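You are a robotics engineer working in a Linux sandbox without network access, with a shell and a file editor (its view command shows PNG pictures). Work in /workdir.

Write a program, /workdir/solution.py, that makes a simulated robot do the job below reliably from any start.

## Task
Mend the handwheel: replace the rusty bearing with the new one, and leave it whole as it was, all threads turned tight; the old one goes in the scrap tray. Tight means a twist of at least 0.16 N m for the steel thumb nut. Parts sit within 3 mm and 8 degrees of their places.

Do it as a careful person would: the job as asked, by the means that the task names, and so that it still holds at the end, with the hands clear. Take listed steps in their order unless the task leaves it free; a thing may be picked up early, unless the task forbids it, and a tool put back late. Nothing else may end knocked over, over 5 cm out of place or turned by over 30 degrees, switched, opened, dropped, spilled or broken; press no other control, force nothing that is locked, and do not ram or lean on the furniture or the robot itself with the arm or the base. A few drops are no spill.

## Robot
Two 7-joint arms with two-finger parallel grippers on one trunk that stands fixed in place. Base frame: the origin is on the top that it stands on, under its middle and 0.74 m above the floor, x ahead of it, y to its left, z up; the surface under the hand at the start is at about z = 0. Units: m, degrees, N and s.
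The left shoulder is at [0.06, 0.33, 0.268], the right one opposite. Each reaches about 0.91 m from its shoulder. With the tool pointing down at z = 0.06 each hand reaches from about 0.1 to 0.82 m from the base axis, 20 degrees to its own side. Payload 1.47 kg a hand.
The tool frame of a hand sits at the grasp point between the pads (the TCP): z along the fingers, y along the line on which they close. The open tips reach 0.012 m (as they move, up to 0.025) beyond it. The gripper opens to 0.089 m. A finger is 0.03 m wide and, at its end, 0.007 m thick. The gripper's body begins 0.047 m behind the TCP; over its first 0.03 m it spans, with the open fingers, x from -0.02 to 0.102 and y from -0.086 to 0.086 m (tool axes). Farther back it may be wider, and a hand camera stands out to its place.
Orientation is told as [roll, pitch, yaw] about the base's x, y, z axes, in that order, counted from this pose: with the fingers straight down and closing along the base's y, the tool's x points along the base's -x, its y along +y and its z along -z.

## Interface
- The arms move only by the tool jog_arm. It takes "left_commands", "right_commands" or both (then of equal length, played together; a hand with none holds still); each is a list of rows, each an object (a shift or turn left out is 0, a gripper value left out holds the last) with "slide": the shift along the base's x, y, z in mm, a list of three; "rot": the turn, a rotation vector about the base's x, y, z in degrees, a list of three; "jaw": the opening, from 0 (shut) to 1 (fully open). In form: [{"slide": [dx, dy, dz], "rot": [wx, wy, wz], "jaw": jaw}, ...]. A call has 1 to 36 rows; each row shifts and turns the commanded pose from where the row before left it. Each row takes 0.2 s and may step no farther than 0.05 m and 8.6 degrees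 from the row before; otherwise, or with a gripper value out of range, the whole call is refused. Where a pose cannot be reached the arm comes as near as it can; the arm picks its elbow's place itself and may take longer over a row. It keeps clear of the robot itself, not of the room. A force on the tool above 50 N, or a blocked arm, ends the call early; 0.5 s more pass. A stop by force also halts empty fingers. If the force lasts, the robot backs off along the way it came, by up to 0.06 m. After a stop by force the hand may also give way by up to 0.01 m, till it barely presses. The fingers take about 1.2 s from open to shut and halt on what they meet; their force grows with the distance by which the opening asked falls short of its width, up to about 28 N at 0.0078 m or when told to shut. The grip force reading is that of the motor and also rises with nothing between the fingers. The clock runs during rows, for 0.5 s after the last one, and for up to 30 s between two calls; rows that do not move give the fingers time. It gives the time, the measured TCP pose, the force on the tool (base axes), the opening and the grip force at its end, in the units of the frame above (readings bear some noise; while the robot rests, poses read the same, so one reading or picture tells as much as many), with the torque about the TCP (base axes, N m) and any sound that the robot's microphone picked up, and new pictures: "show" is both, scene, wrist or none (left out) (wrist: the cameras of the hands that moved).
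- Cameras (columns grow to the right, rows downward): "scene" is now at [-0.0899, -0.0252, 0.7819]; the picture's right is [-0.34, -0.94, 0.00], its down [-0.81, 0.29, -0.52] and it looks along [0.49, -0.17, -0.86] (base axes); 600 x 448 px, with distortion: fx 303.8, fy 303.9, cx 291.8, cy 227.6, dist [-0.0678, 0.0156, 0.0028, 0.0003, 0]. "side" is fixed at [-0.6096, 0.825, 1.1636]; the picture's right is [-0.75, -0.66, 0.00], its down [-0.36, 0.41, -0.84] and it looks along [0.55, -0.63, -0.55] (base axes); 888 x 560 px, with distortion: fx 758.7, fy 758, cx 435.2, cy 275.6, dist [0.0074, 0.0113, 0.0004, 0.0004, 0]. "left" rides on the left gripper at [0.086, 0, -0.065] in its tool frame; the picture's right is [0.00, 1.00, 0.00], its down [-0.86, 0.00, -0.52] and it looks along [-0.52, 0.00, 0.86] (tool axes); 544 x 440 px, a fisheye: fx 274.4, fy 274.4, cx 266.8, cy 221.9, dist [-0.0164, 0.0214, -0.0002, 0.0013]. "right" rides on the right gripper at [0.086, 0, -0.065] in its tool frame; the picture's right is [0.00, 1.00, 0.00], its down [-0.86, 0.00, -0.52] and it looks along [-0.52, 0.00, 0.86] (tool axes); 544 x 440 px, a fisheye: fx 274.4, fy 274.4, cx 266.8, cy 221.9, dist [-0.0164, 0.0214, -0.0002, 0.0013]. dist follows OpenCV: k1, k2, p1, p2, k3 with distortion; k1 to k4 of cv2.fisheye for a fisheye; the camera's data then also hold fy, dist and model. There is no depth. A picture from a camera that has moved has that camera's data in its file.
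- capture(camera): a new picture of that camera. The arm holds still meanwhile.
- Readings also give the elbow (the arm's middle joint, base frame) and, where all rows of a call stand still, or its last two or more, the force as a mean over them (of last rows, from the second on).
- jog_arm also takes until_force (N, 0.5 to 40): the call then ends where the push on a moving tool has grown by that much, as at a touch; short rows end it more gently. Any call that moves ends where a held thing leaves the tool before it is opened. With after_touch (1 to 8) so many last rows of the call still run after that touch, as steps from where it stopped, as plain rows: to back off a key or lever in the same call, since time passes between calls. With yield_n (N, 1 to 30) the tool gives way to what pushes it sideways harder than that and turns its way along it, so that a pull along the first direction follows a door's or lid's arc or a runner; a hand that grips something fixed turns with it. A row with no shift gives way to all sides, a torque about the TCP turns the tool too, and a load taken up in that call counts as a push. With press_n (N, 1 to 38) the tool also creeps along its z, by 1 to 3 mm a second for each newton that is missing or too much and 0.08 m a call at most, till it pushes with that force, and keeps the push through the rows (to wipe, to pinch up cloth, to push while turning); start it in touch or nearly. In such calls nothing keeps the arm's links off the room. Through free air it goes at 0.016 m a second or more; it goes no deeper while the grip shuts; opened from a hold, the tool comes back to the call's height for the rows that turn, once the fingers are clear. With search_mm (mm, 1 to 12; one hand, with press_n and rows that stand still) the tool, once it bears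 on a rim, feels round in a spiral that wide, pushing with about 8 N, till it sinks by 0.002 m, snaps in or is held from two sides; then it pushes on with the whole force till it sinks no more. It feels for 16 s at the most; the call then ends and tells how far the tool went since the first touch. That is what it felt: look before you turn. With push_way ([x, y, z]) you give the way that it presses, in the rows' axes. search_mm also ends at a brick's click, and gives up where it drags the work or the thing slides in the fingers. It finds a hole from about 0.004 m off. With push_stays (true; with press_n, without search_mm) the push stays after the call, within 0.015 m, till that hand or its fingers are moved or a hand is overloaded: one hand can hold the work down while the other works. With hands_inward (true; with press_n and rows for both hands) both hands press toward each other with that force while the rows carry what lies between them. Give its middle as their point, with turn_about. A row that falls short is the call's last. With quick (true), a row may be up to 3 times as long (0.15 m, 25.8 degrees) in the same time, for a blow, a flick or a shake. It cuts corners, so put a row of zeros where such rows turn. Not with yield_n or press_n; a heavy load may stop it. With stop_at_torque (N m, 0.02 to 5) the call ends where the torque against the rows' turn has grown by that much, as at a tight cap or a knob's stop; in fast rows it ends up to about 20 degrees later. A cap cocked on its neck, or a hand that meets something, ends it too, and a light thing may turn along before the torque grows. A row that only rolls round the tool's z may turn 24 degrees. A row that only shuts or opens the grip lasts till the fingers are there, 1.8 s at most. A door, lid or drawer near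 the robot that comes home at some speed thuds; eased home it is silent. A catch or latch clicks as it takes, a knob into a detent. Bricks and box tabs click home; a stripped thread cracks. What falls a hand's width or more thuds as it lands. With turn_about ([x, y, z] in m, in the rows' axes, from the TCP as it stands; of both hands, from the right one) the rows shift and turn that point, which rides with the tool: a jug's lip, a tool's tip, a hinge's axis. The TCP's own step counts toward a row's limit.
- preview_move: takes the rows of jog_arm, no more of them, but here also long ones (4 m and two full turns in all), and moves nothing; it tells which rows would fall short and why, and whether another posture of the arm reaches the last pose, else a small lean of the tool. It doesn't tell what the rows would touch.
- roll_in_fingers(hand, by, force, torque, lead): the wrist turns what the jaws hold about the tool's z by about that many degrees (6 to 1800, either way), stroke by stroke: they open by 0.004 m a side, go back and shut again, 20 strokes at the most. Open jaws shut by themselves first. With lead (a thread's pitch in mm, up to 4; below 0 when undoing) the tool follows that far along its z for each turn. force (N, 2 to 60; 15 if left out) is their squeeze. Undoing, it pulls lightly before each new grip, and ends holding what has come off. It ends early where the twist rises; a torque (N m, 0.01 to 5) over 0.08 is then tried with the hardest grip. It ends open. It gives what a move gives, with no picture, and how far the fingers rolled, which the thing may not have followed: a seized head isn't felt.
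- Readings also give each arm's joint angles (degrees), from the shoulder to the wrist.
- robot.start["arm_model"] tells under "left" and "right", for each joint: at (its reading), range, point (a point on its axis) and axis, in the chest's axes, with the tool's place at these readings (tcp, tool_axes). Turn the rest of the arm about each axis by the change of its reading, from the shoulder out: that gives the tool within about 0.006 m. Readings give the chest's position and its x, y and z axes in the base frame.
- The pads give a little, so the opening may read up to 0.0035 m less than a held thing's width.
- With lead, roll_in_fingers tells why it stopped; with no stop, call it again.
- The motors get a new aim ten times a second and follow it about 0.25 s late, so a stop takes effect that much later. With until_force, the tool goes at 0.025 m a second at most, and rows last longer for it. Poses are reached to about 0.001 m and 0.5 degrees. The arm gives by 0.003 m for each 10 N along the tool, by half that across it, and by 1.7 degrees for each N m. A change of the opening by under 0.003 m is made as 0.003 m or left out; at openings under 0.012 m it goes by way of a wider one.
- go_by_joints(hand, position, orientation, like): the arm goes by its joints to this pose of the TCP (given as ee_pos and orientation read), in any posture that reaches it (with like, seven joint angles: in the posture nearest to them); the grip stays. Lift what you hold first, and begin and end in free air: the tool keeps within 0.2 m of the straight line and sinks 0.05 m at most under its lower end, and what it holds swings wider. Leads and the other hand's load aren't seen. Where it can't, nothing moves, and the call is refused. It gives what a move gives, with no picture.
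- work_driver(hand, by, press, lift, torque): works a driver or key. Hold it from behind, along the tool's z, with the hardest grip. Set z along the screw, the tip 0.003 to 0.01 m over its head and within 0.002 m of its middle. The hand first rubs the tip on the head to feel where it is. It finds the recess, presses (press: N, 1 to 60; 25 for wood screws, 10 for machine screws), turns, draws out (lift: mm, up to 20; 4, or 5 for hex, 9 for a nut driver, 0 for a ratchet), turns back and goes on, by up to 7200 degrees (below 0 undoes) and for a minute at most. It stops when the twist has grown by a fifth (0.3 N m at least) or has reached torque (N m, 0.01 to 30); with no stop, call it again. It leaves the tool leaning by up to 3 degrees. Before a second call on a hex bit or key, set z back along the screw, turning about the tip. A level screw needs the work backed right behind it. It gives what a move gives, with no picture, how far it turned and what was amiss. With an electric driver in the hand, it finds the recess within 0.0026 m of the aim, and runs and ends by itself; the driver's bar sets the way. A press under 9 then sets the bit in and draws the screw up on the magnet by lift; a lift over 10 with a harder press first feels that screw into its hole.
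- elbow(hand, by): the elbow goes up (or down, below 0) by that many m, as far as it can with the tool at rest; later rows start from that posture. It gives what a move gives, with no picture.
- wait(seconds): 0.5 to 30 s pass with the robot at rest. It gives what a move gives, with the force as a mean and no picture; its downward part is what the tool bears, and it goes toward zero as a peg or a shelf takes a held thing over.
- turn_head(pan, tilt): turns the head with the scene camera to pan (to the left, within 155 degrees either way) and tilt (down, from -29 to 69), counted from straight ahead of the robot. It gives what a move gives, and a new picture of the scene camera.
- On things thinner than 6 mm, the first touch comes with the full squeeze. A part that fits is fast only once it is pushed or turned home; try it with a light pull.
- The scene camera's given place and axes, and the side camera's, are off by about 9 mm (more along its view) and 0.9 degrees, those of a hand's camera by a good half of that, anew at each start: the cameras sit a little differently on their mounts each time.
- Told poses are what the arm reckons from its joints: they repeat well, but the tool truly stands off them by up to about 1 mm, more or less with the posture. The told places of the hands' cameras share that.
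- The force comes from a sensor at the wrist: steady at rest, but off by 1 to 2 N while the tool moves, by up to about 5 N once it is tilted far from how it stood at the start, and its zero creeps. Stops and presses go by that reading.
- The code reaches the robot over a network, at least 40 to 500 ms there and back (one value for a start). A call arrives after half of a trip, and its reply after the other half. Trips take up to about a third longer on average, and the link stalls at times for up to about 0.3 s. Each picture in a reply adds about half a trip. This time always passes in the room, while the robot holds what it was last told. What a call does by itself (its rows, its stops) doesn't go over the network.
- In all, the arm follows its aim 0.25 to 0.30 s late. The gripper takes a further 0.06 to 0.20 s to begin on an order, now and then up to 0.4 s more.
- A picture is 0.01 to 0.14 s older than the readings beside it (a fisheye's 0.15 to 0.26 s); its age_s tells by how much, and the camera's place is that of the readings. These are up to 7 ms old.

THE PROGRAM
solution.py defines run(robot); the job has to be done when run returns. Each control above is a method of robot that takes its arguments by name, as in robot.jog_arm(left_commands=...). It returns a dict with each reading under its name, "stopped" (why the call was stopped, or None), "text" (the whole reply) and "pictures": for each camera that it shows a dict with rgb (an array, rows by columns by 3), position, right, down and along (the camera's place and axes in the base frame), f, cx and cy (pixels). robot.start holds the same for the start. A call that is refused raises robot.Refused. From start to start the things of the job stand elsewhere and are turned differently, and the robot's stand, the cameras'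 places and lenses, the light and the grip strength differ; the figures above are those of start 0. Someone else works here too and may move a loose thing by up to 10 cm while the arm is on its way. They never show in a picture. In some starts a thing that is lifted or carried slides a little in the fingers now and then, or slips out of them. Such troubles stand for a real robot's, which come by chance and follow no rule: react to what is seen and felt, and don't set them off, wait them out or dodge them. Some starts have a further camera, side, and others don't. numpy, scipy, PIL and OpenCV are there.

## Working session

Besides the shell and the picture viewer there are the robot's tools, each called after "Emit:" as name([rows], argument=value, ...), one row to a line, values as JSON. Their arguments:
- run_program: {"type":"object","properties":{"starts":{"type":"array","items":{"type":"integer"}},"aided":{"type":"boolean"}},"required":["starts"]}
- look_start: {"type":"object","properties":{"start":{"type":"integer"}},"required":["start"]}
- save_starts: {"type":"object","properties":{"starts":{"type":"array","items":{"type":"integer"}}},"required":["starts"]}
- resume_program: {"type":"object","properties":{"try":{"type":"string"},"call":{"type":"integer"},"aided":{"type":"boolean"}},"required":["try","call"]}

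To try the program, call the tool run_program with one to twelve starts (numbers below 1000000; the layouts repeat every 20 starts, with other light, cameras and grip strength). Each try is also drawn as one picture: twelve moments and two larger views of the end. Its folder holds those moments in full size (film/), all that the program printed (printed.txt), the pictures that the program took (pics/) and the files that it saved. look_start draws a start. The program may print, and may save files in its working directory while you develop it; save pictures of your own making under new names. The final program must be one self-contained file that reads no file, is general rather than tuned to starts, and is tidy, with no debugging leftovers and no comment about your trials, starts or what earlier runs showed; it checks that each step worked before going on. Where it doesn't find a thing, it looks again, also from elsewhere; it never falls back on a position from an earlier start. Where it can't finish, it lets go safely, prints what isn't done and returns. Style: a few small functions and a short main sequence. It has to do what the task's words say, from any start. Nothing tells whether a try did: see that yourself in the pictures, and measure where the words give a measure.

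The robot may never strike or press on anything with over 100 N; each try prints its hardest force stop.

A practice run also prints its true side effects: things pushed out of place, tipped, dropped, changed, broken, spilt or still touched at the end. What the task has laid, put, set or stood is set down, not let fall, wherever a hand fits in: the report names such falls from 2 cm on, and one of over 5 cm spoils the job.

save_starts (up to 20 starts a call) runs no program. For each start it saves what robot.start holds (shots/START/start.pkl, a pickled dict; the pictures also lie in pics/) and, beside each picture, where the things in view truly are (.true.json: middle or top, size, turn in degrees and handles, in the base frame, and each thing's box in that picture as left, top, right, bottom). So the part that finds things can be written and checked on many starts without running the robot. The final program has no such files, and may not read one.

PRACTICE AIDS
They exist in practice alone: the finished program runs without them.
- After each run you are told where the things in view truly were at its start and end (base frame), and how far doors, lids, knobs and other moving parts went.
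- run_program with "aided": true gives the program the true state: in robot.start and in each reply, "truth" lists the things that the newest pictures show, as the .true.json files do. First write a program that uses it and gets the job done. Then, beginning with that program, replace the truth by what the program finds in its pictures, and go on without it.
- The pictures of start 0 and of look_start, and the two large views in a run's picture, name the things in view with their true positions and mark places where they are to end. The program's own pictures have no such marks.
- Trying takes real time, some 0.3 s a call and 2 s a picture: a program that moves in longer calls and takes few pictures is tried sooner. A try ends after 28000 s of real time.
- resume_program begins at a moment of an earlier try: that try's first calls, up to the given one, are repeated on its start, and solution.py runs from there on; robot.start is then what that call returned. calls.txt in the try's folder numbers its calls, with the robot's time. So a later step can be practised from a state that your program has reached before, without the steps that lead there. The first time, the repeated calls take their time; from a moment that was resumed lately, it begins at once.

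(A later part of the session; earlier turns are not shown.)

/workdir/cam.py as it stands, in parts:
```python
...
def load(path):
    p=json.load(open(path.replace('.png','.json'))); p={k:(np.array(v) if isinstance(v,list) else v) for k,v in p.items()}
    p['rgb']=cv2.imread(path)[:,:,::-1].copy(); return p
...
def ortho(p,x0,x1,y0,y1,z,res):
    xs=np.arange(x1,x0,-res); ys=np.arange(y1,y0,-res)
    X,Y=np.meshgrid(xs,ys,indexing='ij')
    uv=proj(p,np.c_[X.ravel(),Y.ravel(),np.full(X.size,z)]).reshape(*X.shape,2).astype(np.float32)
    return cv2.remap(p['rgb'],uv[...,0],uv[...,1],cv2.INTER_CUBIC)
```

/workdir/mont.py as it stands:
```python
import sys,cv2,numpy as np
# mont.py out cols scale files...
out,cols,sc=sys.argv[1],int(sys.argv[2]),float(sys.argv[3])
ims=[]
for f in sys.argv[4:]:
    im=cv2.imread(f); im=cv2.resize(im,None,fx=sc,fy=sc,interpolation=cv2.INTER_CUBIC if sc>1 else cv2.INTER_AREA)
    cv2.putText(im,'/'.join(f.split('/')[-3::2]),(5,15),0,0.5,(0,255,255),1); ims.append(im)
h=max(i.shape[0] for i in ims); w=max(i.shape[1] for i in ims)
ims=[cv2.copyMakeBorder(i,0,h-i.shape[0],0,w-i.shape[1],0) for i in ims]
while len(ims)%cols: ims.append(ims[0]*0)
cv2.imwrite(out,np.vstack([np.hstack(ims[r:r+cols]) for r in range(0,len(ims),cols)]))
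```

```bash
cd /workdir && grep -E "^(roll|go)" runs/010_start12/printed.txt | sed 's/.*J \[/[/' | cut -c1-70 | head -40 | paste - - ; grep -E "^(roll|go)" runs/006_start16/printed.txt | sed 's/.*J \[/[/' | cut -c1-70 | head -30 | paste - -; ls runs/010_start12/pics | head -30; python mont.py v/a.png 4 0.7 $(ls runs/010_start12/pics/*.png | head -12)
```

```text
[  30.   -33.2    0.7  131.1   26.1   93.1 -113.7] t 5.9 	[  41.8    7.8   16.7   92.6   25.2   86.8 -104.6] t 9.1 
[  51.6  -34.3   19.3  134.2   11.1   78.6 -146.5] t 12.3 	[ 30.3 -40.4  34.1 133.2  21.6  82.6 -67.3] t 16.2 
[  8.2 -53.5  45.1 131.5  34.8  91.7   8.4] t 20.2 	[-11.4 -71.4  47.7 129.   47.1 107.   83.7] t 24.2 
[ -7.5 -78.9  59.3 142.8  58.8  98.5  82.2] t 26.6 	[  7.8 -64.4  56.3 146.7  49.   85.2   3.1] t 30.5 
[ 20.9 -44.4  49.  147.   34.4  69.4 -75. ] t 34.5 	[  36.1  -30.5   35.2  145.8   19.7   61.4 -154. ] t 38.5 
[  29.5  -24.9   26.9  144.3   37.7   75.  -129.5] t 41.6 	[  41.8  -32.    33.   149.8   19.7   59.5 -166.5] t 47.2 
[ -4.8 -77.6  64.5 146.5  61.9  92.9  97.7] t 55.0 	[  40.7  -30.3   35.2  152.1   21.    55.3 -167. ] t 63.7 
[ -5.2 -78.   64.5 146.3  61.9  93.4  97.4] t 69.2 	[  40.5  -30.5   35.3  152.    21.2   55.6 -167.6] t 77.8 
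[ -5.4 -78.3  64.2 146.2  62.   93.9  97.5] t 83.9 	[  40.3  -30.6   35.7  151.9   21.1   55.8 -167.2] t 92.5 
[ -5.5 -78.7  64.  146.1  62.1  94.2  97.3] t 98.0 	[  40.   -30.7   35.7  151.7   21.3   56.1 -167.7] t 106.7 
[ -5.7 -78.9  64.  146.   62.2  94.5  96.7] t 112.0 	[  39.8  -31.    35.8  151.6   21.6   56.4 -167.8] t 120.6 
[ -6.  -79.2  63.7 145.8  62.2  95.   96.5] t 126.1 	[  39.6  -31.3   36.   151.5   21.6   56.7 -167.9] t 134.7 
[ -6.2 -79.7  63.5 145.7  62.2  95.6  96.7] t 140.1 	[  39.2  -31.6   36.3  151.4   22.    57.  -168.2] t 148.7 
[ -6.4 -80.   63.5 145.6  62.2  95.9  96.7] t 154.0 	[ -7.5 -77.6  58.6 142.1  57.5  98.5  97.4] t 157.8 
[ -7.  -79.6  61.9 144.5  60.8  96.9  96.9] t 159.5 	[  48.   -28.9   28.2  151.9   16.    55.  -162.5] t 167.2 
[ -1.6 -71.7  63.8 146.8  58.5  87.7 101.1] t 179.0 	[  47.7  -28.6   28.6  152.    16.2   54.8 -162.7] t 184.9 
[ -1.8 -71.9  64.  146.9  58.8  87.7 100.9] t 196.7 	[  47.6  -28.6   28.7  152.2   16.4   54.6 -162.7] t 202.4 
[ -1.9 -71.9  64.2 146.9  58.9  87.7 101. ] t 210.3 	[  48.3  -28.    27.9  152.1   15.9   54.4 -162.1] t 215.8 
[ -1.3 -70.5  64.2 147.2  58.4  86.5 101.4] t 224.1 	[  48.4  -28.    27.9  152.3   15.9   54.  -162.4] t 229.6 
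[ -1.4 -70.3  64.5 147.   58.2  86.4 101.6] t 237.8 	[  48.5  -28.1   28.   152.6   16.    53.7 -162.3] t 243.3 
[ 49.2 -24.3   0.4 141.9  -0.1  62.7 -90.2] t 4.2 	[ 49.1 -19.5   0.3 148.6   0.1  51.  -90.6] t 7.9 
[ 14.3 -23.9  34.3 147.9  16.5  53.3 116.3] t 28.9 	[ 14.3 -23.9  34.3 147.9  16.5  53.4 116.3] t 29.9 
[ 14.6 -23.9  34.  147.9  16.3  53.4 116.2] t 38.7 	[ 14.6 -23.8  34.  147.9  16.3  53.4 116.3] t 39.5 
[ 14.6 -24.2  33.8 147.8  16.6  53.8 116. ] t 57.8 	[ 14.6 -24.2  33.8 147.8  16.6  53.8 116. ] t 58.6 
[ 14.3 -24.6  33.8 147.2  16.6  54.9 116. ] t 91.7 	[ 14.5 -28.2  31.6 142.7  16.3  62.9 115.5] t 93.4 
[ 21.9 -31.5   1.  148.8   0.7  62.9  22.4] t 96.2 	[ 21.1  -9.2   2.1 161.9   0.8  27.5  22.6] t 98.0 
[ 21.   -4.9   2.2 162.    0.6  23.   22.8] t 100.9 stopped in row 12 	[ 20.7 -32.3   2.2 149.5   1.4  62.5  22. ] t 104.0 
[ 29.3 -24.   19.4 145.5   8.8  57.5  41.9] t 105.8 	[ 28.9 -19.7  20.6 149.6   8.7  49.3  42.3] t 108.5 
[ 28.9 -25.5  18.9 143.2   8.9  61.3  41.5] t 113.3 	[ 16.5 -37.   -5.8 152.1  -4.   64.6  13.2] t 116.8 
[ 16.3 -11.2  -7.4 166.3  -3.8  24.8  12.2] t 118.6 	[ 16.6  -7.4  -7.4 166.5  -3.2  20.7  11.9] t 121.1 stopped in row 10 
[ 15.3 -36.8  -4.7 152.2  -3.2  64.4  12.7] t 124.4 	[ 28.2 -23.   20.5 146.4   9.4  55.7  42. ] t 128.0 
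[ 33.3 -32.3  23.7 152.3  14.3  58.5  46.3] t 129.3 	[ 44.6 -21.5   4.6 146.5   2.   55.1 -42. ] t 132.4 
[ 46.    5.1  15.5 120.9 -17.   86.2 -22. ] t 134.1 	[ 45.5 -22.6   3.8 145.6   1.7  56.9 -41.9] t 135.8 
000_left.json
000_left.png
000_right.json
000_right.png
000_scene.json
000_scene.png
000_side.json
000_side.png
002_scene.json
002_scene.png
004_left.json
004_left.png
007_left.json
007_left.png
009_left.json
009_left.png
012_left.json
012_left.png
014_left.json
014_left.png
017_left.json
017_left.png
019_left.json
019_left.png
022_left.json
022_left.png
024_left.json
024_left.png
027_left.json
027_left.png
```

View /workdir/v/a.png

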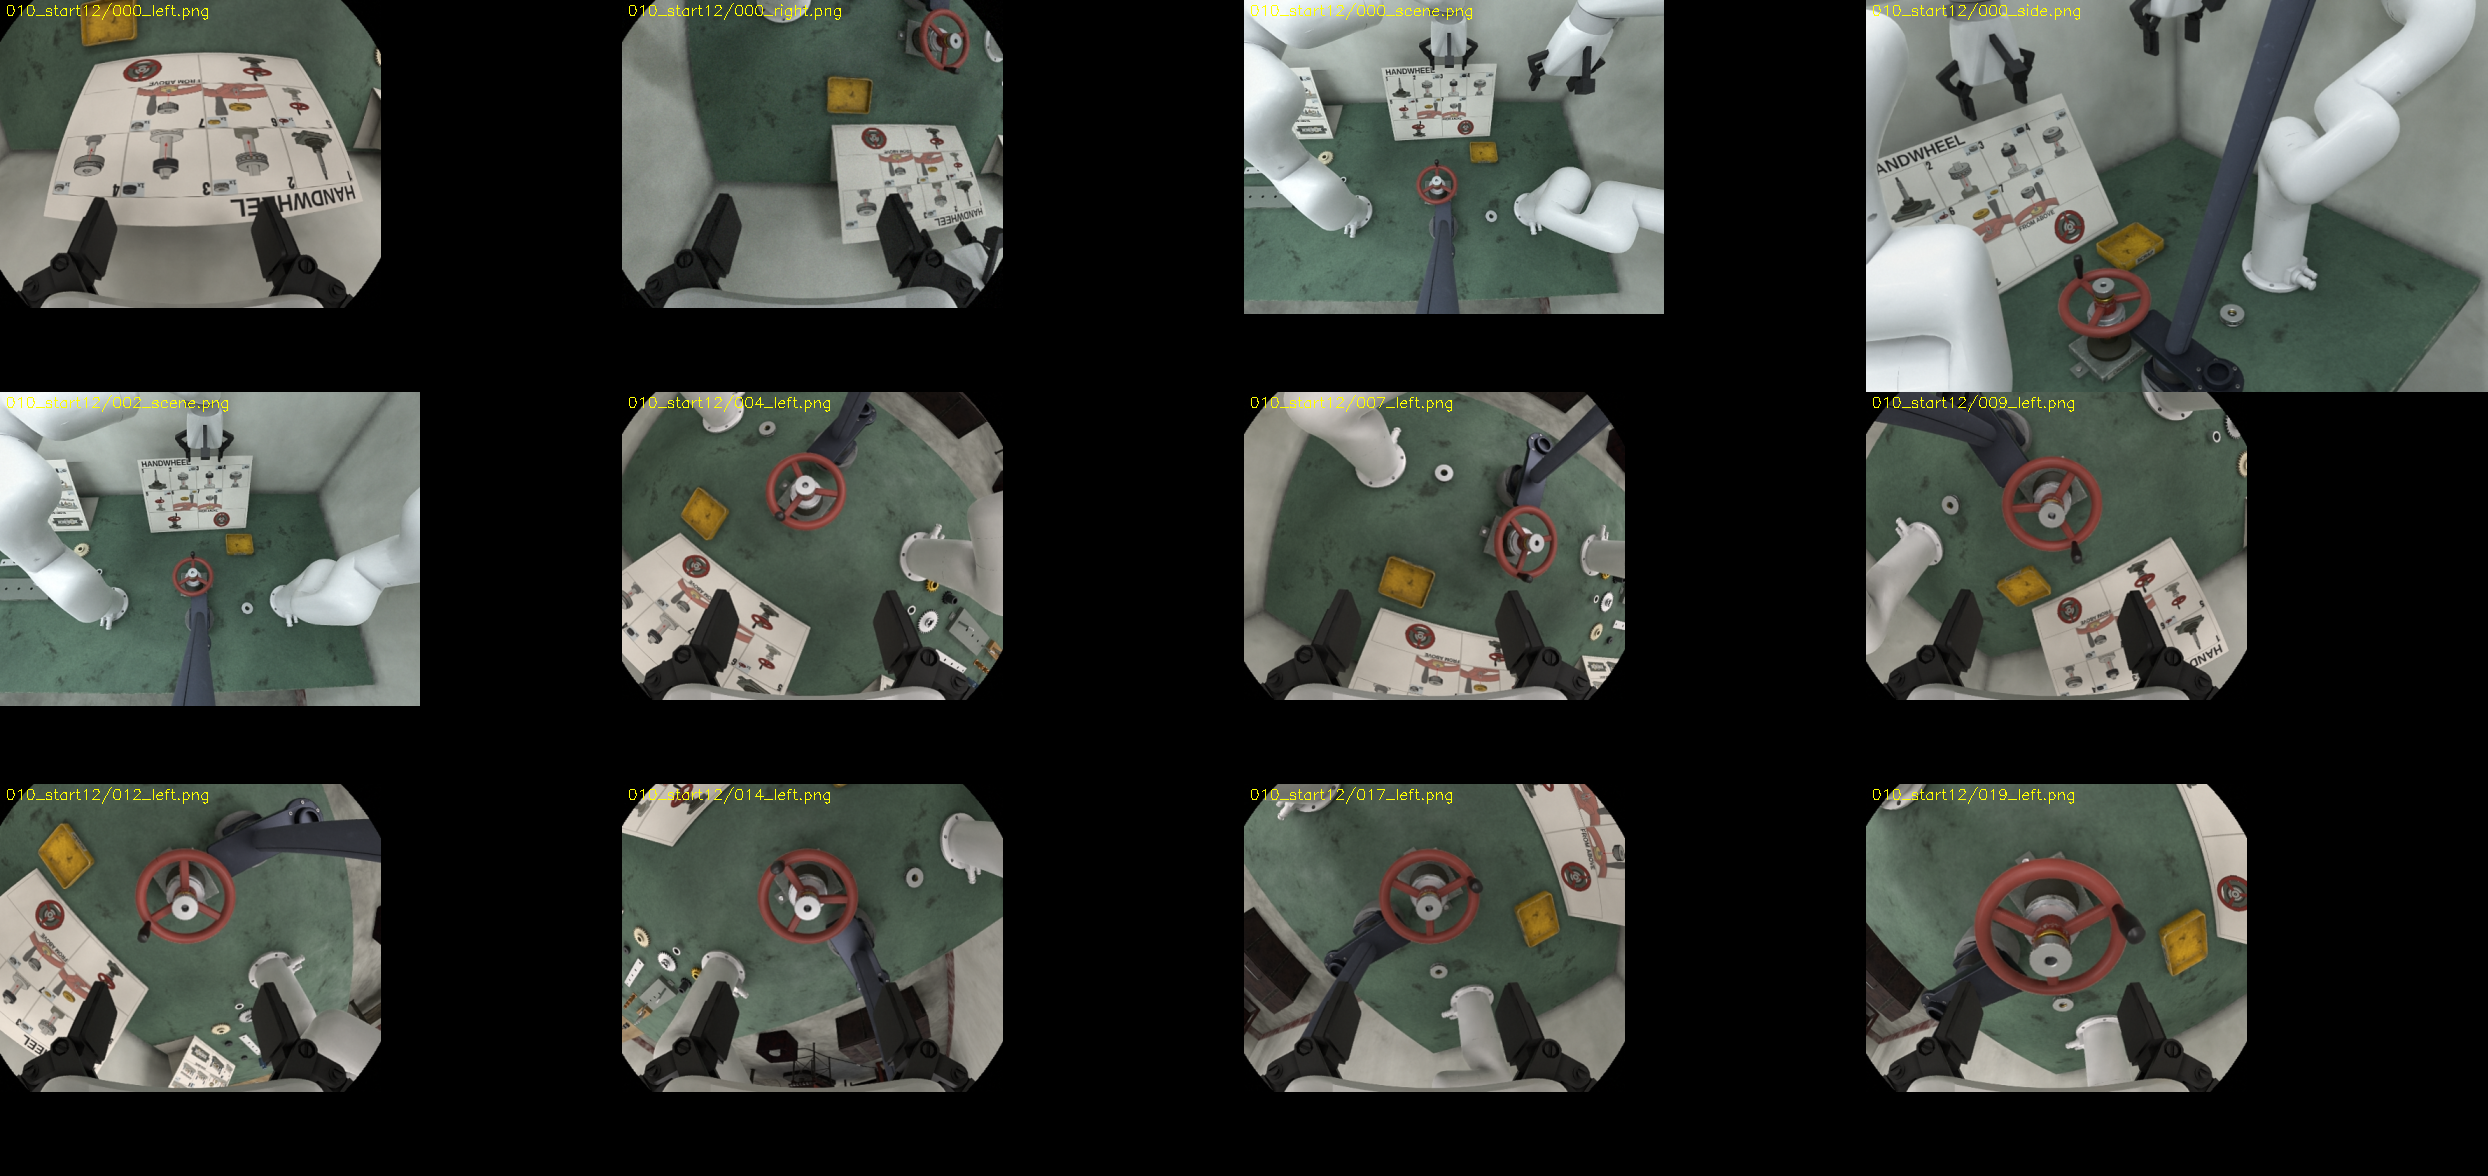

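```bash
cd /workdir && cat > col.py <<'EOF'
import numpy as np, cv2, json, glob, pickle
from cam import *
np.set_printoptions(precision=2,suppress=True,linewidth=200)
def logc(rgb):
    L=np.log(cv2.GaussianBlur(rgb.astype(np.float32),(0,0),0.8)+4)
    return np.dstack([L[...,0]-L[...,1],L[...,2]-L[...,1],L[...,1]])
def table(C):
    g=(C[...,0]<-0.2)&(C[...,1]<0.0)&(C[...,2]>3)
    return np.median(C[g],0),g.mean()
for i in range(20):
    for cam in ('left','scene'):
        p=load(f'shots/{i}/pics/000_{cam}.png'); C=logc(p['rgb']); t,f=table(C)
        w=np.median(C[428:436,240:300].reshape(-1,3),0)
        print(i,cam,t,'%.2f'%f,w if cam=='left' else '',end=' | ')
    print()
EOF
python col.py; python mont.py v/a.png 4 1 runs/009_start16/pics/$(ls runs/009_start16/pics | grep png | sed -n '14p') $(ls runs/009_start16/pics/*.png | sed -n '15,16p;21,23p;29,34p')
```

```text
0 left [-0.26 -0.17  4.32] 0.44 [-0.05 -0.07  4.96] | 0 scene [-0.23 -0.21  4.35] 0.24  | 
1 left [-0.23 -0.19  4.38] 0.37 [-0.02 -0.04  5.  ] | 1 scene [-0.24 -0.19  4.28] 0.26  | 
2 left [-0.23 -0.18  4.46] 0.38 [-0.03 -0.04  5.08] | 2 scene [-0.25 -0.17  4.41] 0.21  | 
3 left [-0.21 -0.19  4.36] 0.15 [ 0.01 -0.04  4.99] | 3 scene [-0.21 -0.23  4.22] 0.04  | 
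4 left [-0.24 -0.2   4.45] 0.35 [-0.03 -0.1   5.04] | 4 scene [-0.21 -0.21  4.35] 0.08  | 
5 left [-0.22 -0.22  3.92] 0.15 [ 0.01 -0.12  4.51] | 5 scene [-0.25 -0.15  4.47] 0.32  | 
6 left [-0.25 -0.16  4.55] 0.47 [-0.04 -0.06  5.09] | 6 scene [-0.25 -0.17  4.54] 0.22  | 
7 left [-0.24 -0.13  4.68] 0.37 [-0.03  0.    5.3 ] | 7 scene [-0.24 -0.13  4.5 ] 0.27  | 
8 left [-0.22 -0.17  4.36] 0.28 [-0.01 -0.03  4.93] | 8 scene [-0.25 -0.15  4.51] 0.20  | 
9 left [-0.21 -0.32  3.01] 0.00 [ 0.08 -0.13  5.1 ] | 9 scene [-0.22 -0.18  4.47] 0.22  | 
10 left [-0.21 -0.22  4.44] 0.22 [-0.   -0.08  4.99] | 10 scene [-0.22 -0.2   4.39] 0.13  | 
11 left [-0.22 -0.16  4.38] 0.19 [-0.02 -0.07  4.62] | 11 scene [-0.23 -0.14  4.42] 0.31  | 
12 left [-0.2  -0.18  4.4 ] 0.06 [ 0.02 -0.07  4.87] | 12 scene [-0.26 -0.13  4.58] 0.33  | 
13 left [-0.21 -0.23  4.36] 0.12 [ 0.01 -0.07  5.01] | 13 scene [-0.25 -0.18  4.4 ] 0.25  | 
14 left [-0.23 -0.17  4.22] 0.23 [-0.03 -0.04  4.93] | 14 scene [-0.28 -0.14  4.45] 0.36  | 
15 left [-0.24 -0.21  4.3 ] 0.41 [-0.04 -0.12  4.85] | 15 scene [nan nan nan] 0.00  | 
16 left [-0.24 -0.16  4.35] 0.42 [-0.03 -0.05  4.95] | 16 scene [-0.24 -0.16  4.36] 0.18  | 
17 left [-0.23 -0.19  4.39] 0.41 [-0.02 -0.09  4.99] | 17 scene [-0.24 -0.17  4.54] 0.20  | 
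18 left [-0.26 -0.14  4.17] 0.38 [-0.05  0.    4.77] | 18 scene [-0.27 -0.19  4.35] 0.24  | 
19 left [-0.23 -0.19  4.45] 0.34 [-0.04 -0.1   4.73] | 19 scene [-0.2  -0.25  4.16] 0.00  | 
numpy/_core/fromnumeric.py:3860: RuntimeWarning: Mean of empty slice.
  return _methods._mean(a, axis=axis, dtype=dtype,
numpy/_core/_methods.py:136: RuntimeWarning: invalid value encountered in divide
  ret = um.true_divide(
```

View /workdir/v/a.png

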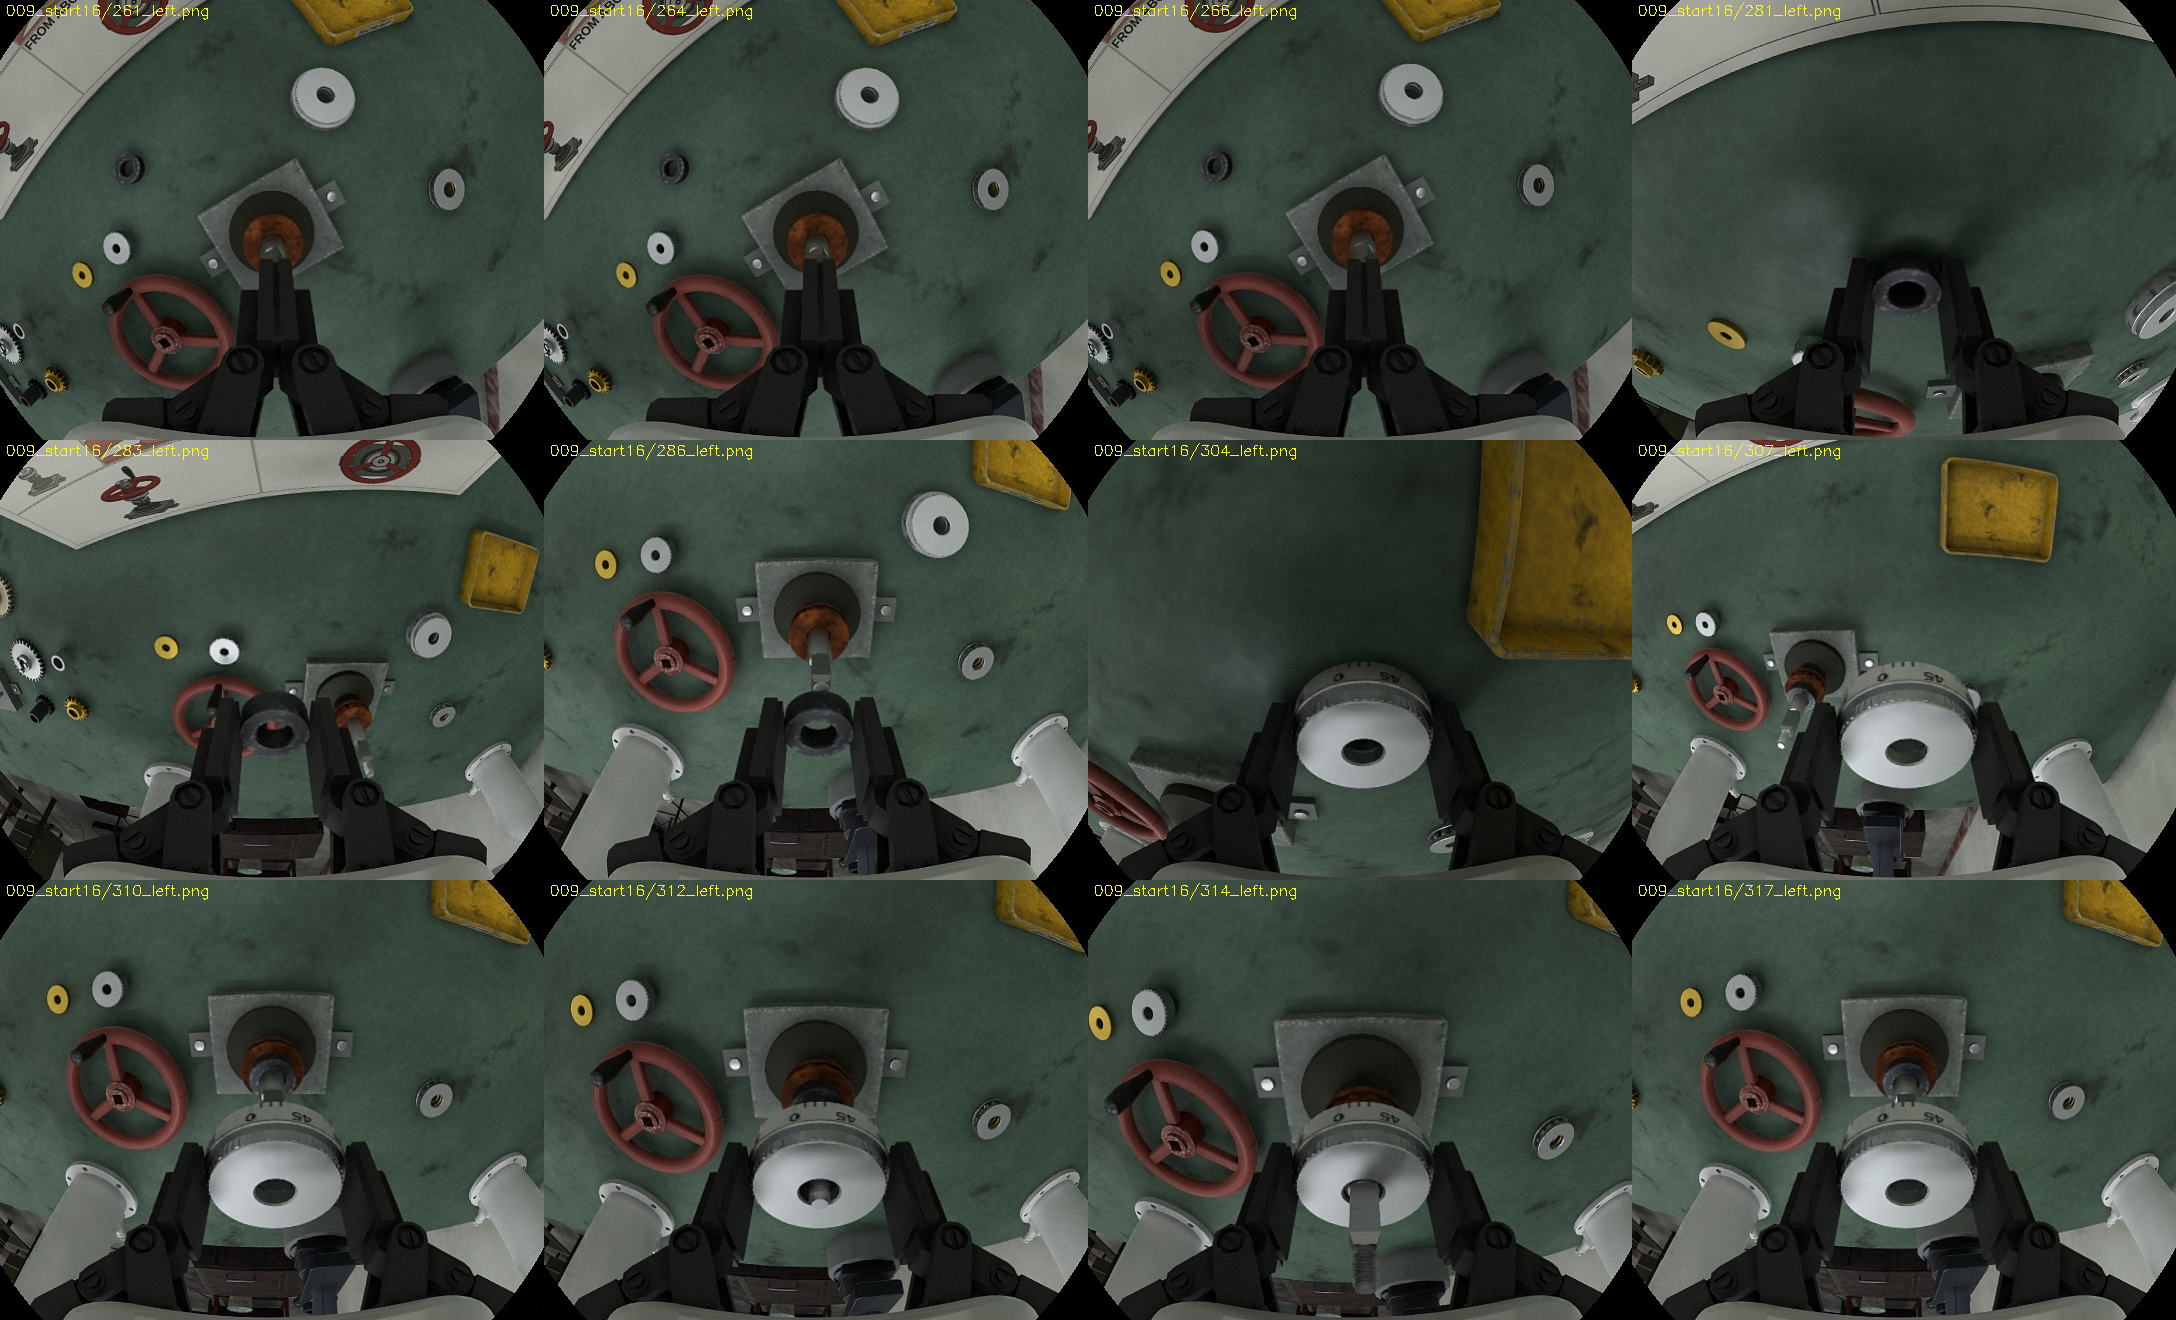

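```bash
cd /workdir && cat > t1.py <<'EOF'
import numpy as np, cv2, pickle
from cam import *
np.set_printoptions(precision=2,suppress=True,linewidth=200)
def logc(rgb,s=0.8):
    L=np.log(cv2.GaussianBlur(rgb.astype(np.float32),(0,0),s)+6)
    return np.dstack([L[...,0]-L[...,1],L[...,2]-L[...,1],L[...,1]])
rows=[]
for s in (3,5,12):
    log,sc,S=pickle.load(open(f'runs/010_start{s}/log.pkl','rb'))
    row=[];best=None
    for i in (2,3,4,5):
        p=log[i][1]; p={k:(np.array(v) if isinstance(v,list) else v) for k,v in p.items()}
        o=ortho(p,-0.15,0.65,-0.5,0.5,0,0.0025)
        C=logc(o,1.0); g=-(C[...,0]+C[...,1])/2
        near=np.hypot(*np.meshgrid(np.arange(0.65,-0.15,-0.0025)-S[0],np.arange(0.5,-0.5,-0.0025)-S[1],indexing='ij'))<0.25
        m=near&(C[...,0]<np.percentile(C[...,0][near],40)); t=np.median(C[m],0); print(s,i,t)
        d=np.hypot(C[...,0]-t[0],C[...,1]-t[1])
        d[C[...,2]<t[2]-0.9]=1
        best=d if best is None else np.minimum(best,d)
        if i==2: row+= [o[...,::-1], cv2.applyColorMap(np.clip(d*1000,0,255).astype(np.uint8),cv2.COLORMAP_JET)]
    row.append(cv2.applyColorMap(np.clip(best*1000,0,255).astype(np.uint8),cv2.COLORMAP_JET))
    row.append(cv2.cvtColor((best<0.11).astype(np.uint8)*255,cv2.COLOR_GRAY2BGR))
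    rows.append(np.hstack(row))
cv2.imwrite('v/a.png',np.vstack(rows))
EOF
python t1.py
```

```text
3 2 [-0.19 -0.18  4.44]
3 3 [-0.18 -0.17  4.45]
3 4 [-0.18 -0.17  4.46]
3 5 [-0.2  -0.18  4.29]
5 2 [-0.2  -0.2   4.08]
5 3 [-0.19 -0.19  4.2 ]
5 4 [-0.19 -0.19  4.1 ]
5 5 [-0.2  -0.2   4.03]
12 2 [-0.19 -0.16  4.5 ]
12 3 [-0.18 -0.15  4.57]
12 4 [-0.18 -0.15  4.46]
12 5 [-0.19 -0.16  4.43]
```

View /workdir/v/a.png

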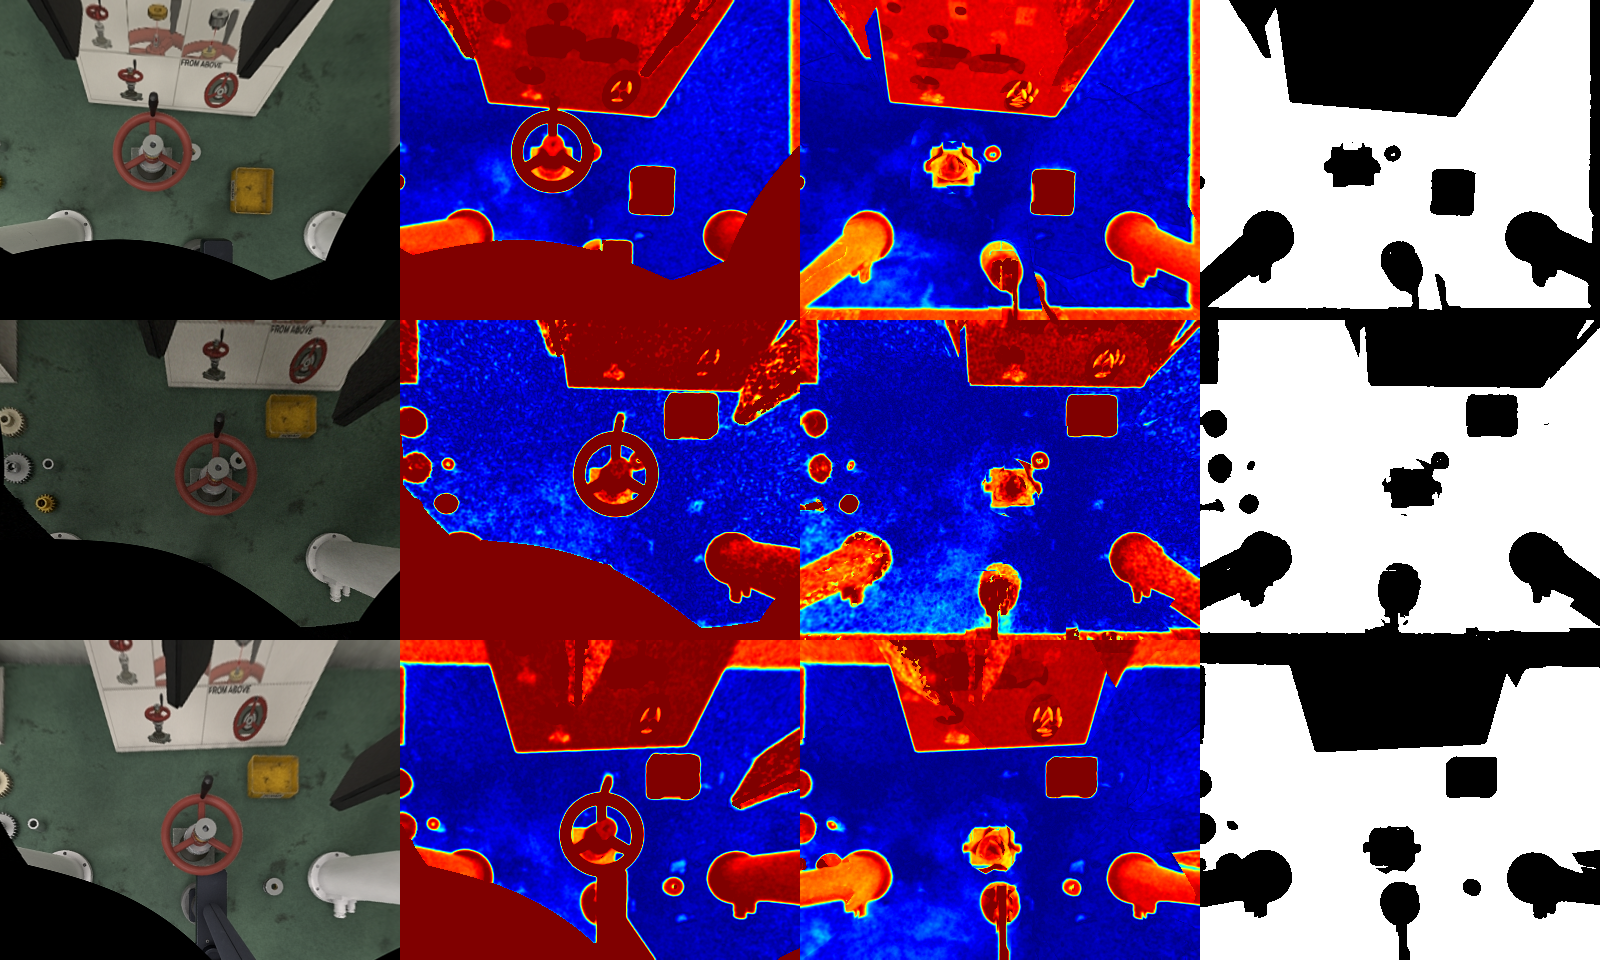

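```bash
cd /workdir && cat > vis.py <<'EOF'
import numpy as np, cv2, pickle
from scipy.optimize import least_squares
from scipy.spatial.transform import Rotation as Rot
np.set_printoptions(precision=4,suppress=True,linewidth=200)
def unit(v): return v/np.linalg.norm(v,axis=-1,keepdims=True)
class View:
    def __init__(self, picture, mount=np.zeros(6)):
        self.picture = picture
        told = np.array([picture[k] for k in ("right", "down", "along")])
        self.axes = Rot.from_rotvec(mount[3:]).as_matrix() @ told
        self.eye = np.array(picture["position"]) + mount[:3] @ told
    def pixels(self, points):
        p = self.picture
        x, y, z = np.moveaxis((points - self.eye) @ self.axes.T, -1, 0)
        r = np.hypot(x, y) + 1e-9
        fisheye = p["model"] == "fisheye"
        t = np.arctan2(r, z) if fisheye else r / np.maximum(z, 1e-3)
        scale = t / r * np.polyval([*p["dist"][3 if fisheye else 1::-1], 1], t * t)
        return np.stack([p["cx"] + p["f"] * scale * x, p["cy"] + p["fy"] * scale * y], -1)
    def colours(self, points):
        if not hasattr(self,'im'): self.im = cv2.GaussianBlur(self.picture["rgb"].astype(np.float32), (0, 0), 0.7)
        return cv2.remap(self.im, self.pixels(points).astype(np.float32), None, cv2.INTER_LINEAR, borderMode=cv2.BORDER_REPLICATE)
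def ring(r, z=0.0, tube=0.0, n=48):
    a = np.linspace(0, 2*np.pi, n, endpoint=False)
    c, s, o = np.cos(a), np.sin(a), np.zeros(n)
    return np.c_[r*c, r*s, o+z, -s, c, o, o+tube]
def edges(view, outline, tops, turns, px=1.0):
    """per-point edge strength for N poses"""
    pts = tops[:, None] + outline[:, :3] @ turns.transpose(0, 2, 1)
    ray = pts - view.eye
    normal = unit(np.cross(outline[:, 3:6] @ turns.transpose(0, 2, 1), ray))
    half = px * np.linalg.norm(ray, axis=-1, keepdims=True) / view.picture["f"]
    a, b = (view.colours(pts + normal * (outline[:, 6:] + s * half)) for s in (1, -1))
    return np.sqrt(np.linalg.norm(a - b, axis=-1))
def fit(view, outline, top, spans, frame=np.eye(3), axes=np.eye(3), n=13):
    """spans: three shifts (along axes) and pitch, yaw"""
    spans = np.array(spans, float); best = np.zeros(5)
    grid = np.stack(np.meshgrid(*[np.linspace(-s, s, n) if s else [0] for s in spans]), -1).reshape(-1, 5)
    pixel = np.linalg.norm(top - view.eye) / view.picture["f"]
    for zoom in 0.4 ** np.arange(4):
        tries = best + zoom * grid
        tops = top + tries[:, :3] @ axes
        turns = frame @ Rot.from_euler("YZ", tries[:, 3:], degrees=True).as_matrix()
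        score = edges(view, outline, tops, turns, max(1, zoom * spans[0] * 1.5 / n / pixel)).mean(1)
        k = score.argmax(); best = tries[k]
    return tops[k], best, score[k]
def draw(view, outline, top, turn=np.eye(3), size=None, zoom=4):
    pts = top + outline[:, :3] @ turn.T
    nrm = unit(np.cross(outline[:, 3:6] @ turn.T, pts - view.eye))
    uv = view.pixels(pts + nrm*outline[:, 6:]); c = (uv.min(0)+uv.max(0))/2
    size = size or (uv.max(0)-uv.min(0)).max()*1.5; zoom=240/size
    M = np.array([[zoom,0,120-zoom*c[0]],[0,zoom,120-zoom*c[1]]])
    im = cv2.warpAffine(view.picture['rgb'][:,:,::-1].copy(), M, (240,240), flags=cv2.INTER_CUBIC)
    im = (255*(im/255.)**0.7).astype(np.uint8)
    for q in uv: 
        x,y=np.round(M@[*q,1]).astype(int)
        if 0<=x<240 and 0<=y<240: cv2.circle(im,(int(x),int(y)),1,(255,0,255),-1)
    return im
def sheet(ims, cols, out='v/a.png'):
    ims=list(ims)+[ims[0]*0]*(-len(ims)%cols)
    cv2.imwrite(out,np.vstack([np.hstack(ims[i:i+cols]) for i in range(0,len(ims),cols)]))
EOF
cat > t2.py <<'EOF'
from vis import *
NUT=np.vstack([ring(0.0157),ring(0.0038,n=16)])
ims=[]
for s in (3,5,12):
    log,sc,S=pickle.load(open(f'runs/010_start{s}/log.pkl','rb'))
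    P=S+[0,0,0.145]; obs=[]
    for i,(r,p,t) in enumerate(log):
        v=View(p); top,b,q=fit(v,NUT,P,[0.012,0.012,0,0,0],n=25)
        obs.append(v.pixels(top))
        if i in (2,4,6,7,8,9): ims.append(draw(v,NUT,top))
    for use in ([2,3,4,5,6,7,8,9],[2,3,4,5],[2,3,4,5,6,8],range(11)):
        def res(x): return np.r_[np.concatenate([(View(log[i][1],x[:6]).pixels(np.r_[x[6:],0.145])-obs[i])*np.linalg.norm(log[i][1]['position']-P)/274/0.0004 for i in use]),x[:3]/0.004,x[3:6]/0.009]
        o=least_squares(res,np.r_[np.zeros(6),S[:2]],x_scale=0.001)
        print(s,len(use),'mount mm',o.x[:3]*1000,'deg',np.degrees(o.x[3:6]),'S err',(o.x[6:]-S[:2])*1000,'rms mm %.2f'%(np.sqrt(np.mean(o.fun[:-6]**2))*0.4))
        if len(use)==8: pickle.dump(o.x[:6],open(f'runs/010_start{s}/mount.pkl','wb'))
    print(np.round(o.fun[:-6].reshape(-1,2).T*0.4,2))
sheet(ims,6)
EOF
time python t2.py
```

```text
3 8 mount mm [-2.7944  2.0196 -4.2919] deg [-0.0703 -0.0455 -0.0844] S err [0.2993 0.0368] rms mm 0.12
3 4 mount mm [-1.9291  0.752  -0.0096] deg [0.05   0.1338 0.0205] S err [0.3182 0.0881] rms mm 0.13
3 6 mount mm [-2.7154  2.5671 -3.462 ] deg [-0.231  -0.0267 -0.0938] S err [0.2842 0.0377] rms mm 0.13
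3 11 mount mm [-3.5786  1.8379 -6.7546] deg [ 0.0285 -0.301   0.3287] S err [0.2911 0.1224] rms mm 0.19
[[-0.06  0.09 -0.01 -0.06 -0.11  0.2  -0.01  0.05 -0.09  0.2  -0.21]
 [-0.53  0.08  0.05  0.12  0.4   0.15 -0.31  0.02  0.07 -0.1   0.05]]
5 8 mount mm [1.0289 1.6814 2.4238] deg [0.1767 0.4843 0.3509] S err [0.5038 1.0886] rms mm 0.29
5 4 mount mm [-0.9677  2.207   0.3144] deg [0.1425 0.0559 0.0375] S err [0.292  0.9817] rms mm 0.31
5 6 mount mm [1.0118 1.4292 1.962 ] deg [0.2559 0.48   0.3483] S err [0.4115 1.0176] rms mm 0.29
5 11 mount mm [0.5298 0.977  2.1245] deg [0.3647 0.2683 0.3819] S err [0.7147 0.9784] rms mm 0.50
[[ 0.24  0.39 -0.01 -0.47 -0.87 -0.25  0.17  0.31 -0.05 -0.28  0.89]
 [-0.07  0.36  0.78 -0.27 -0.62  0.07  0.31  0.33  0.04  0.31 -1.29]]
12 8 mount mm [ 1.4223 -1.5306  0.4243] deg [ 0.1474 -0.183   0.1892] S err [-0.0748  0.5503] rms mm 0.15
12 4 mount mm [ 1.6003 -0.6301 -0.0685] deg [-0.044  -0.1059 -0.0163] S err [-0.122  0.634] rms mm 0.13
12 6 mount mm [ 2.0493 -1.1262  1.0147] deg [ 0.0299 -0.0081  0.0603] S err [-0.0555  0.578 ] rms mm 0.13
12 11 mount mm [ 1.2607 -1.3497  0.7288] deg [ 0.0645 -0.253   0.3236] S err [-0.0019  0.5472] rms mm 0.18
[[-0.07  0.1  -0.1  -0.05 -0.26  0.28  0.05 -0.31  0.23 -0.06  0.23]
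 [-0.28  0.07  0.23  0.03 -0.01  0.25  0.05 -0.11  0.11  0.   -0.37]]
real	0m4.953s
user	0m4.562s
sys	0m0.365s
```

View /workdir/v/a.png

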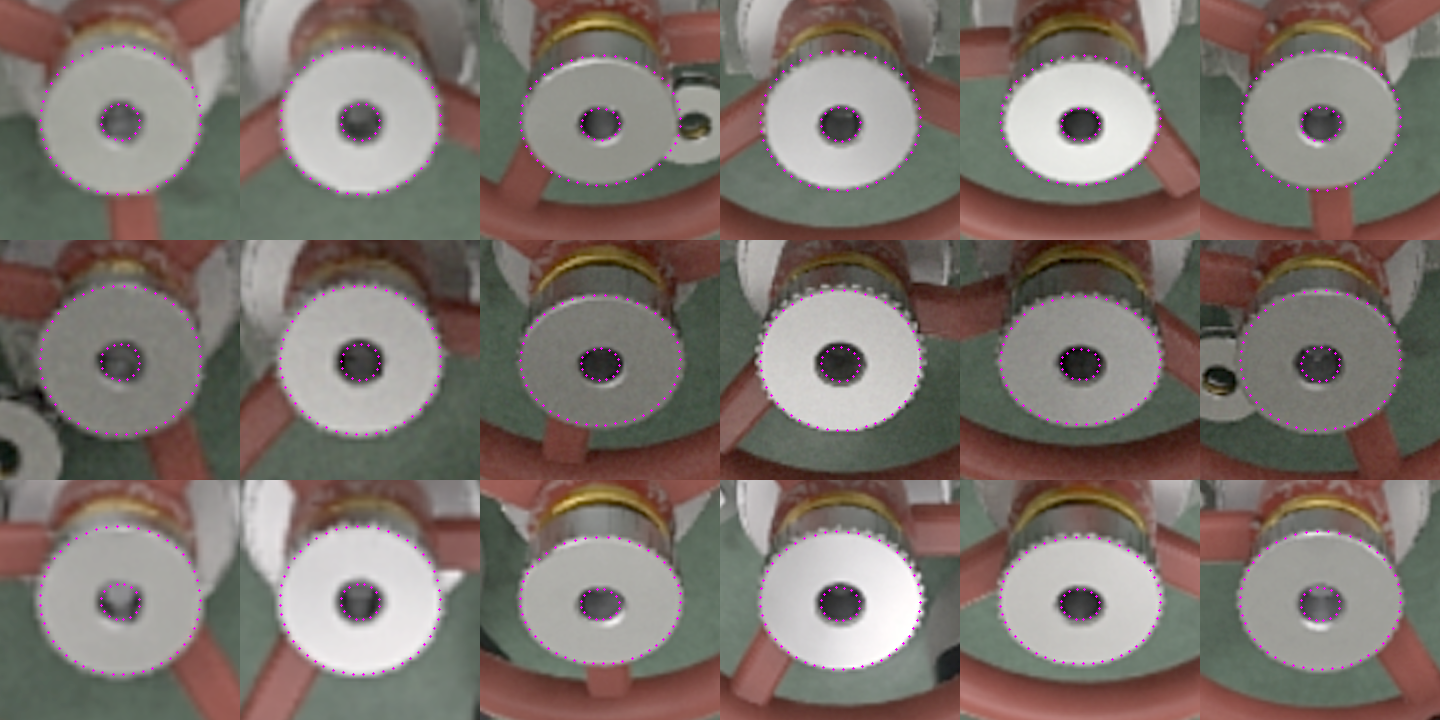

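```bash
cd /workdir && cat > t3.py <<'EOF'
from vis import *
# joint point-to-contour bundle: mounts, stand, f scale, shape dims
def contour(view,outline,top):
    pts=top+outline[:,:3]; ray=pts-view.eye; nrm=unit(np.cross(outline[:,3:6],ray))
    return pts+nrm*outline[:,6:],nrm,np.linalg.norm(ray,axis=1,keepdims=True)/274
def shape(d): return np.vstack([ring(d[0],0.145),ring(d[1],0.145,n=16),ring(d[2],d[3],d[4],n=72),ring(d[2],d[3],-d[4],n=72)])
for s in (3,5,12):
    log,sc,S=pickle.load(open(f'runs/010_start{s}/log.pkl','rb')); m=pickle.load(open(f'runs/010_start{s}/mount.pkl','rb'))
    x=np.r_[m,S[:2],0.0157,0.0044,0.065,0.111,0.008,0]
    def V(p,x): return View(dict(p,f=p['f']*(1+x[13]),fy=p['fy']*(1+x[13])),x[:6])
    for it,w in enumerate((5,3,2,2)):
        obs=[]
        for r,p,t in log:
            v=V(p,x); c,n,px=contour(v,shape(x[8:13]),np.r_[x[6:8],0]); o=np.arange(-w,w+.01,0.1)
            f=lambda k: v.colours(c[:,None]+n[:,None]*px[:,None]*(o+k)[None,:,None])
            g=np.linalg.norm(f(0.7)-f(-0.7),axis=-1); k=g.argmax(1)
            uv=v.pixels(c+n*px*o[k][:,None]); nn=unit(v.pixels(c+n*1e-4)-v.pixels(c)); ok=(g.max(1)>8)&(k>0)&(k<len(o)-1)
            obs.append((uv,nn,ok))
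        def res(x):
            out=[]
            for (r,p,t),(uv,nn,ok) in zip(log,obs):
                v=V(p,x); c,_,_=contour(v,shape(x[8:13]),np.r_[x[6:8],0]); out.append((((v.pixels(c)-uv)*nn).sum(1))[ok])
            return np.concatenate(out)
        o=least_squares(res,x,x_scale=0.001,loss='soft_l1',f_scale=0.4); x=o.x
    print(s,'mount',x[:3]*1000,np.degrees(x[3:6]),'S',(x[6:8]-S[:2])*1000,'dims',x[8:13]*1000,'f',x[13],'med',np.median(abs(o.fun)))
    pickle.dump(x[:6],open(f'runs/010_start{s}/mount2.pkl','wb'))
EOF
time python t3.py
```

```text
3 mount [-3.6551  1.5687 -6.9534] [ 0.0688 -0.2891  0.2816] S [0.3206 0.1772] dims [ 15.9261   4.5908  62.2391 112.7712   7.8222] f 0.00044047490804931635 med 0.2942664503530953
5 mount [1.0331 1.1245 4.5479] [0.2985 0.4398 0.3065] S [0.7316 0.9486] dims [ 16.0003   4.673   62.5259 113.1923   7.8932] f -0.009497143001131116 med 0.37542081697074303
12 mount [ 1.041  -1.6791 -0.4099] [ 0.1529 -0.3059  0.4055] S [0.0395 0.5553] dims [ 15.8669   4.5466  62.0651 112.7143   7.8489] f 0.004321891021309709 med 0.2957088973530214
real	0m4.060s
user	0m6.668s
sys	0m0.271s
```

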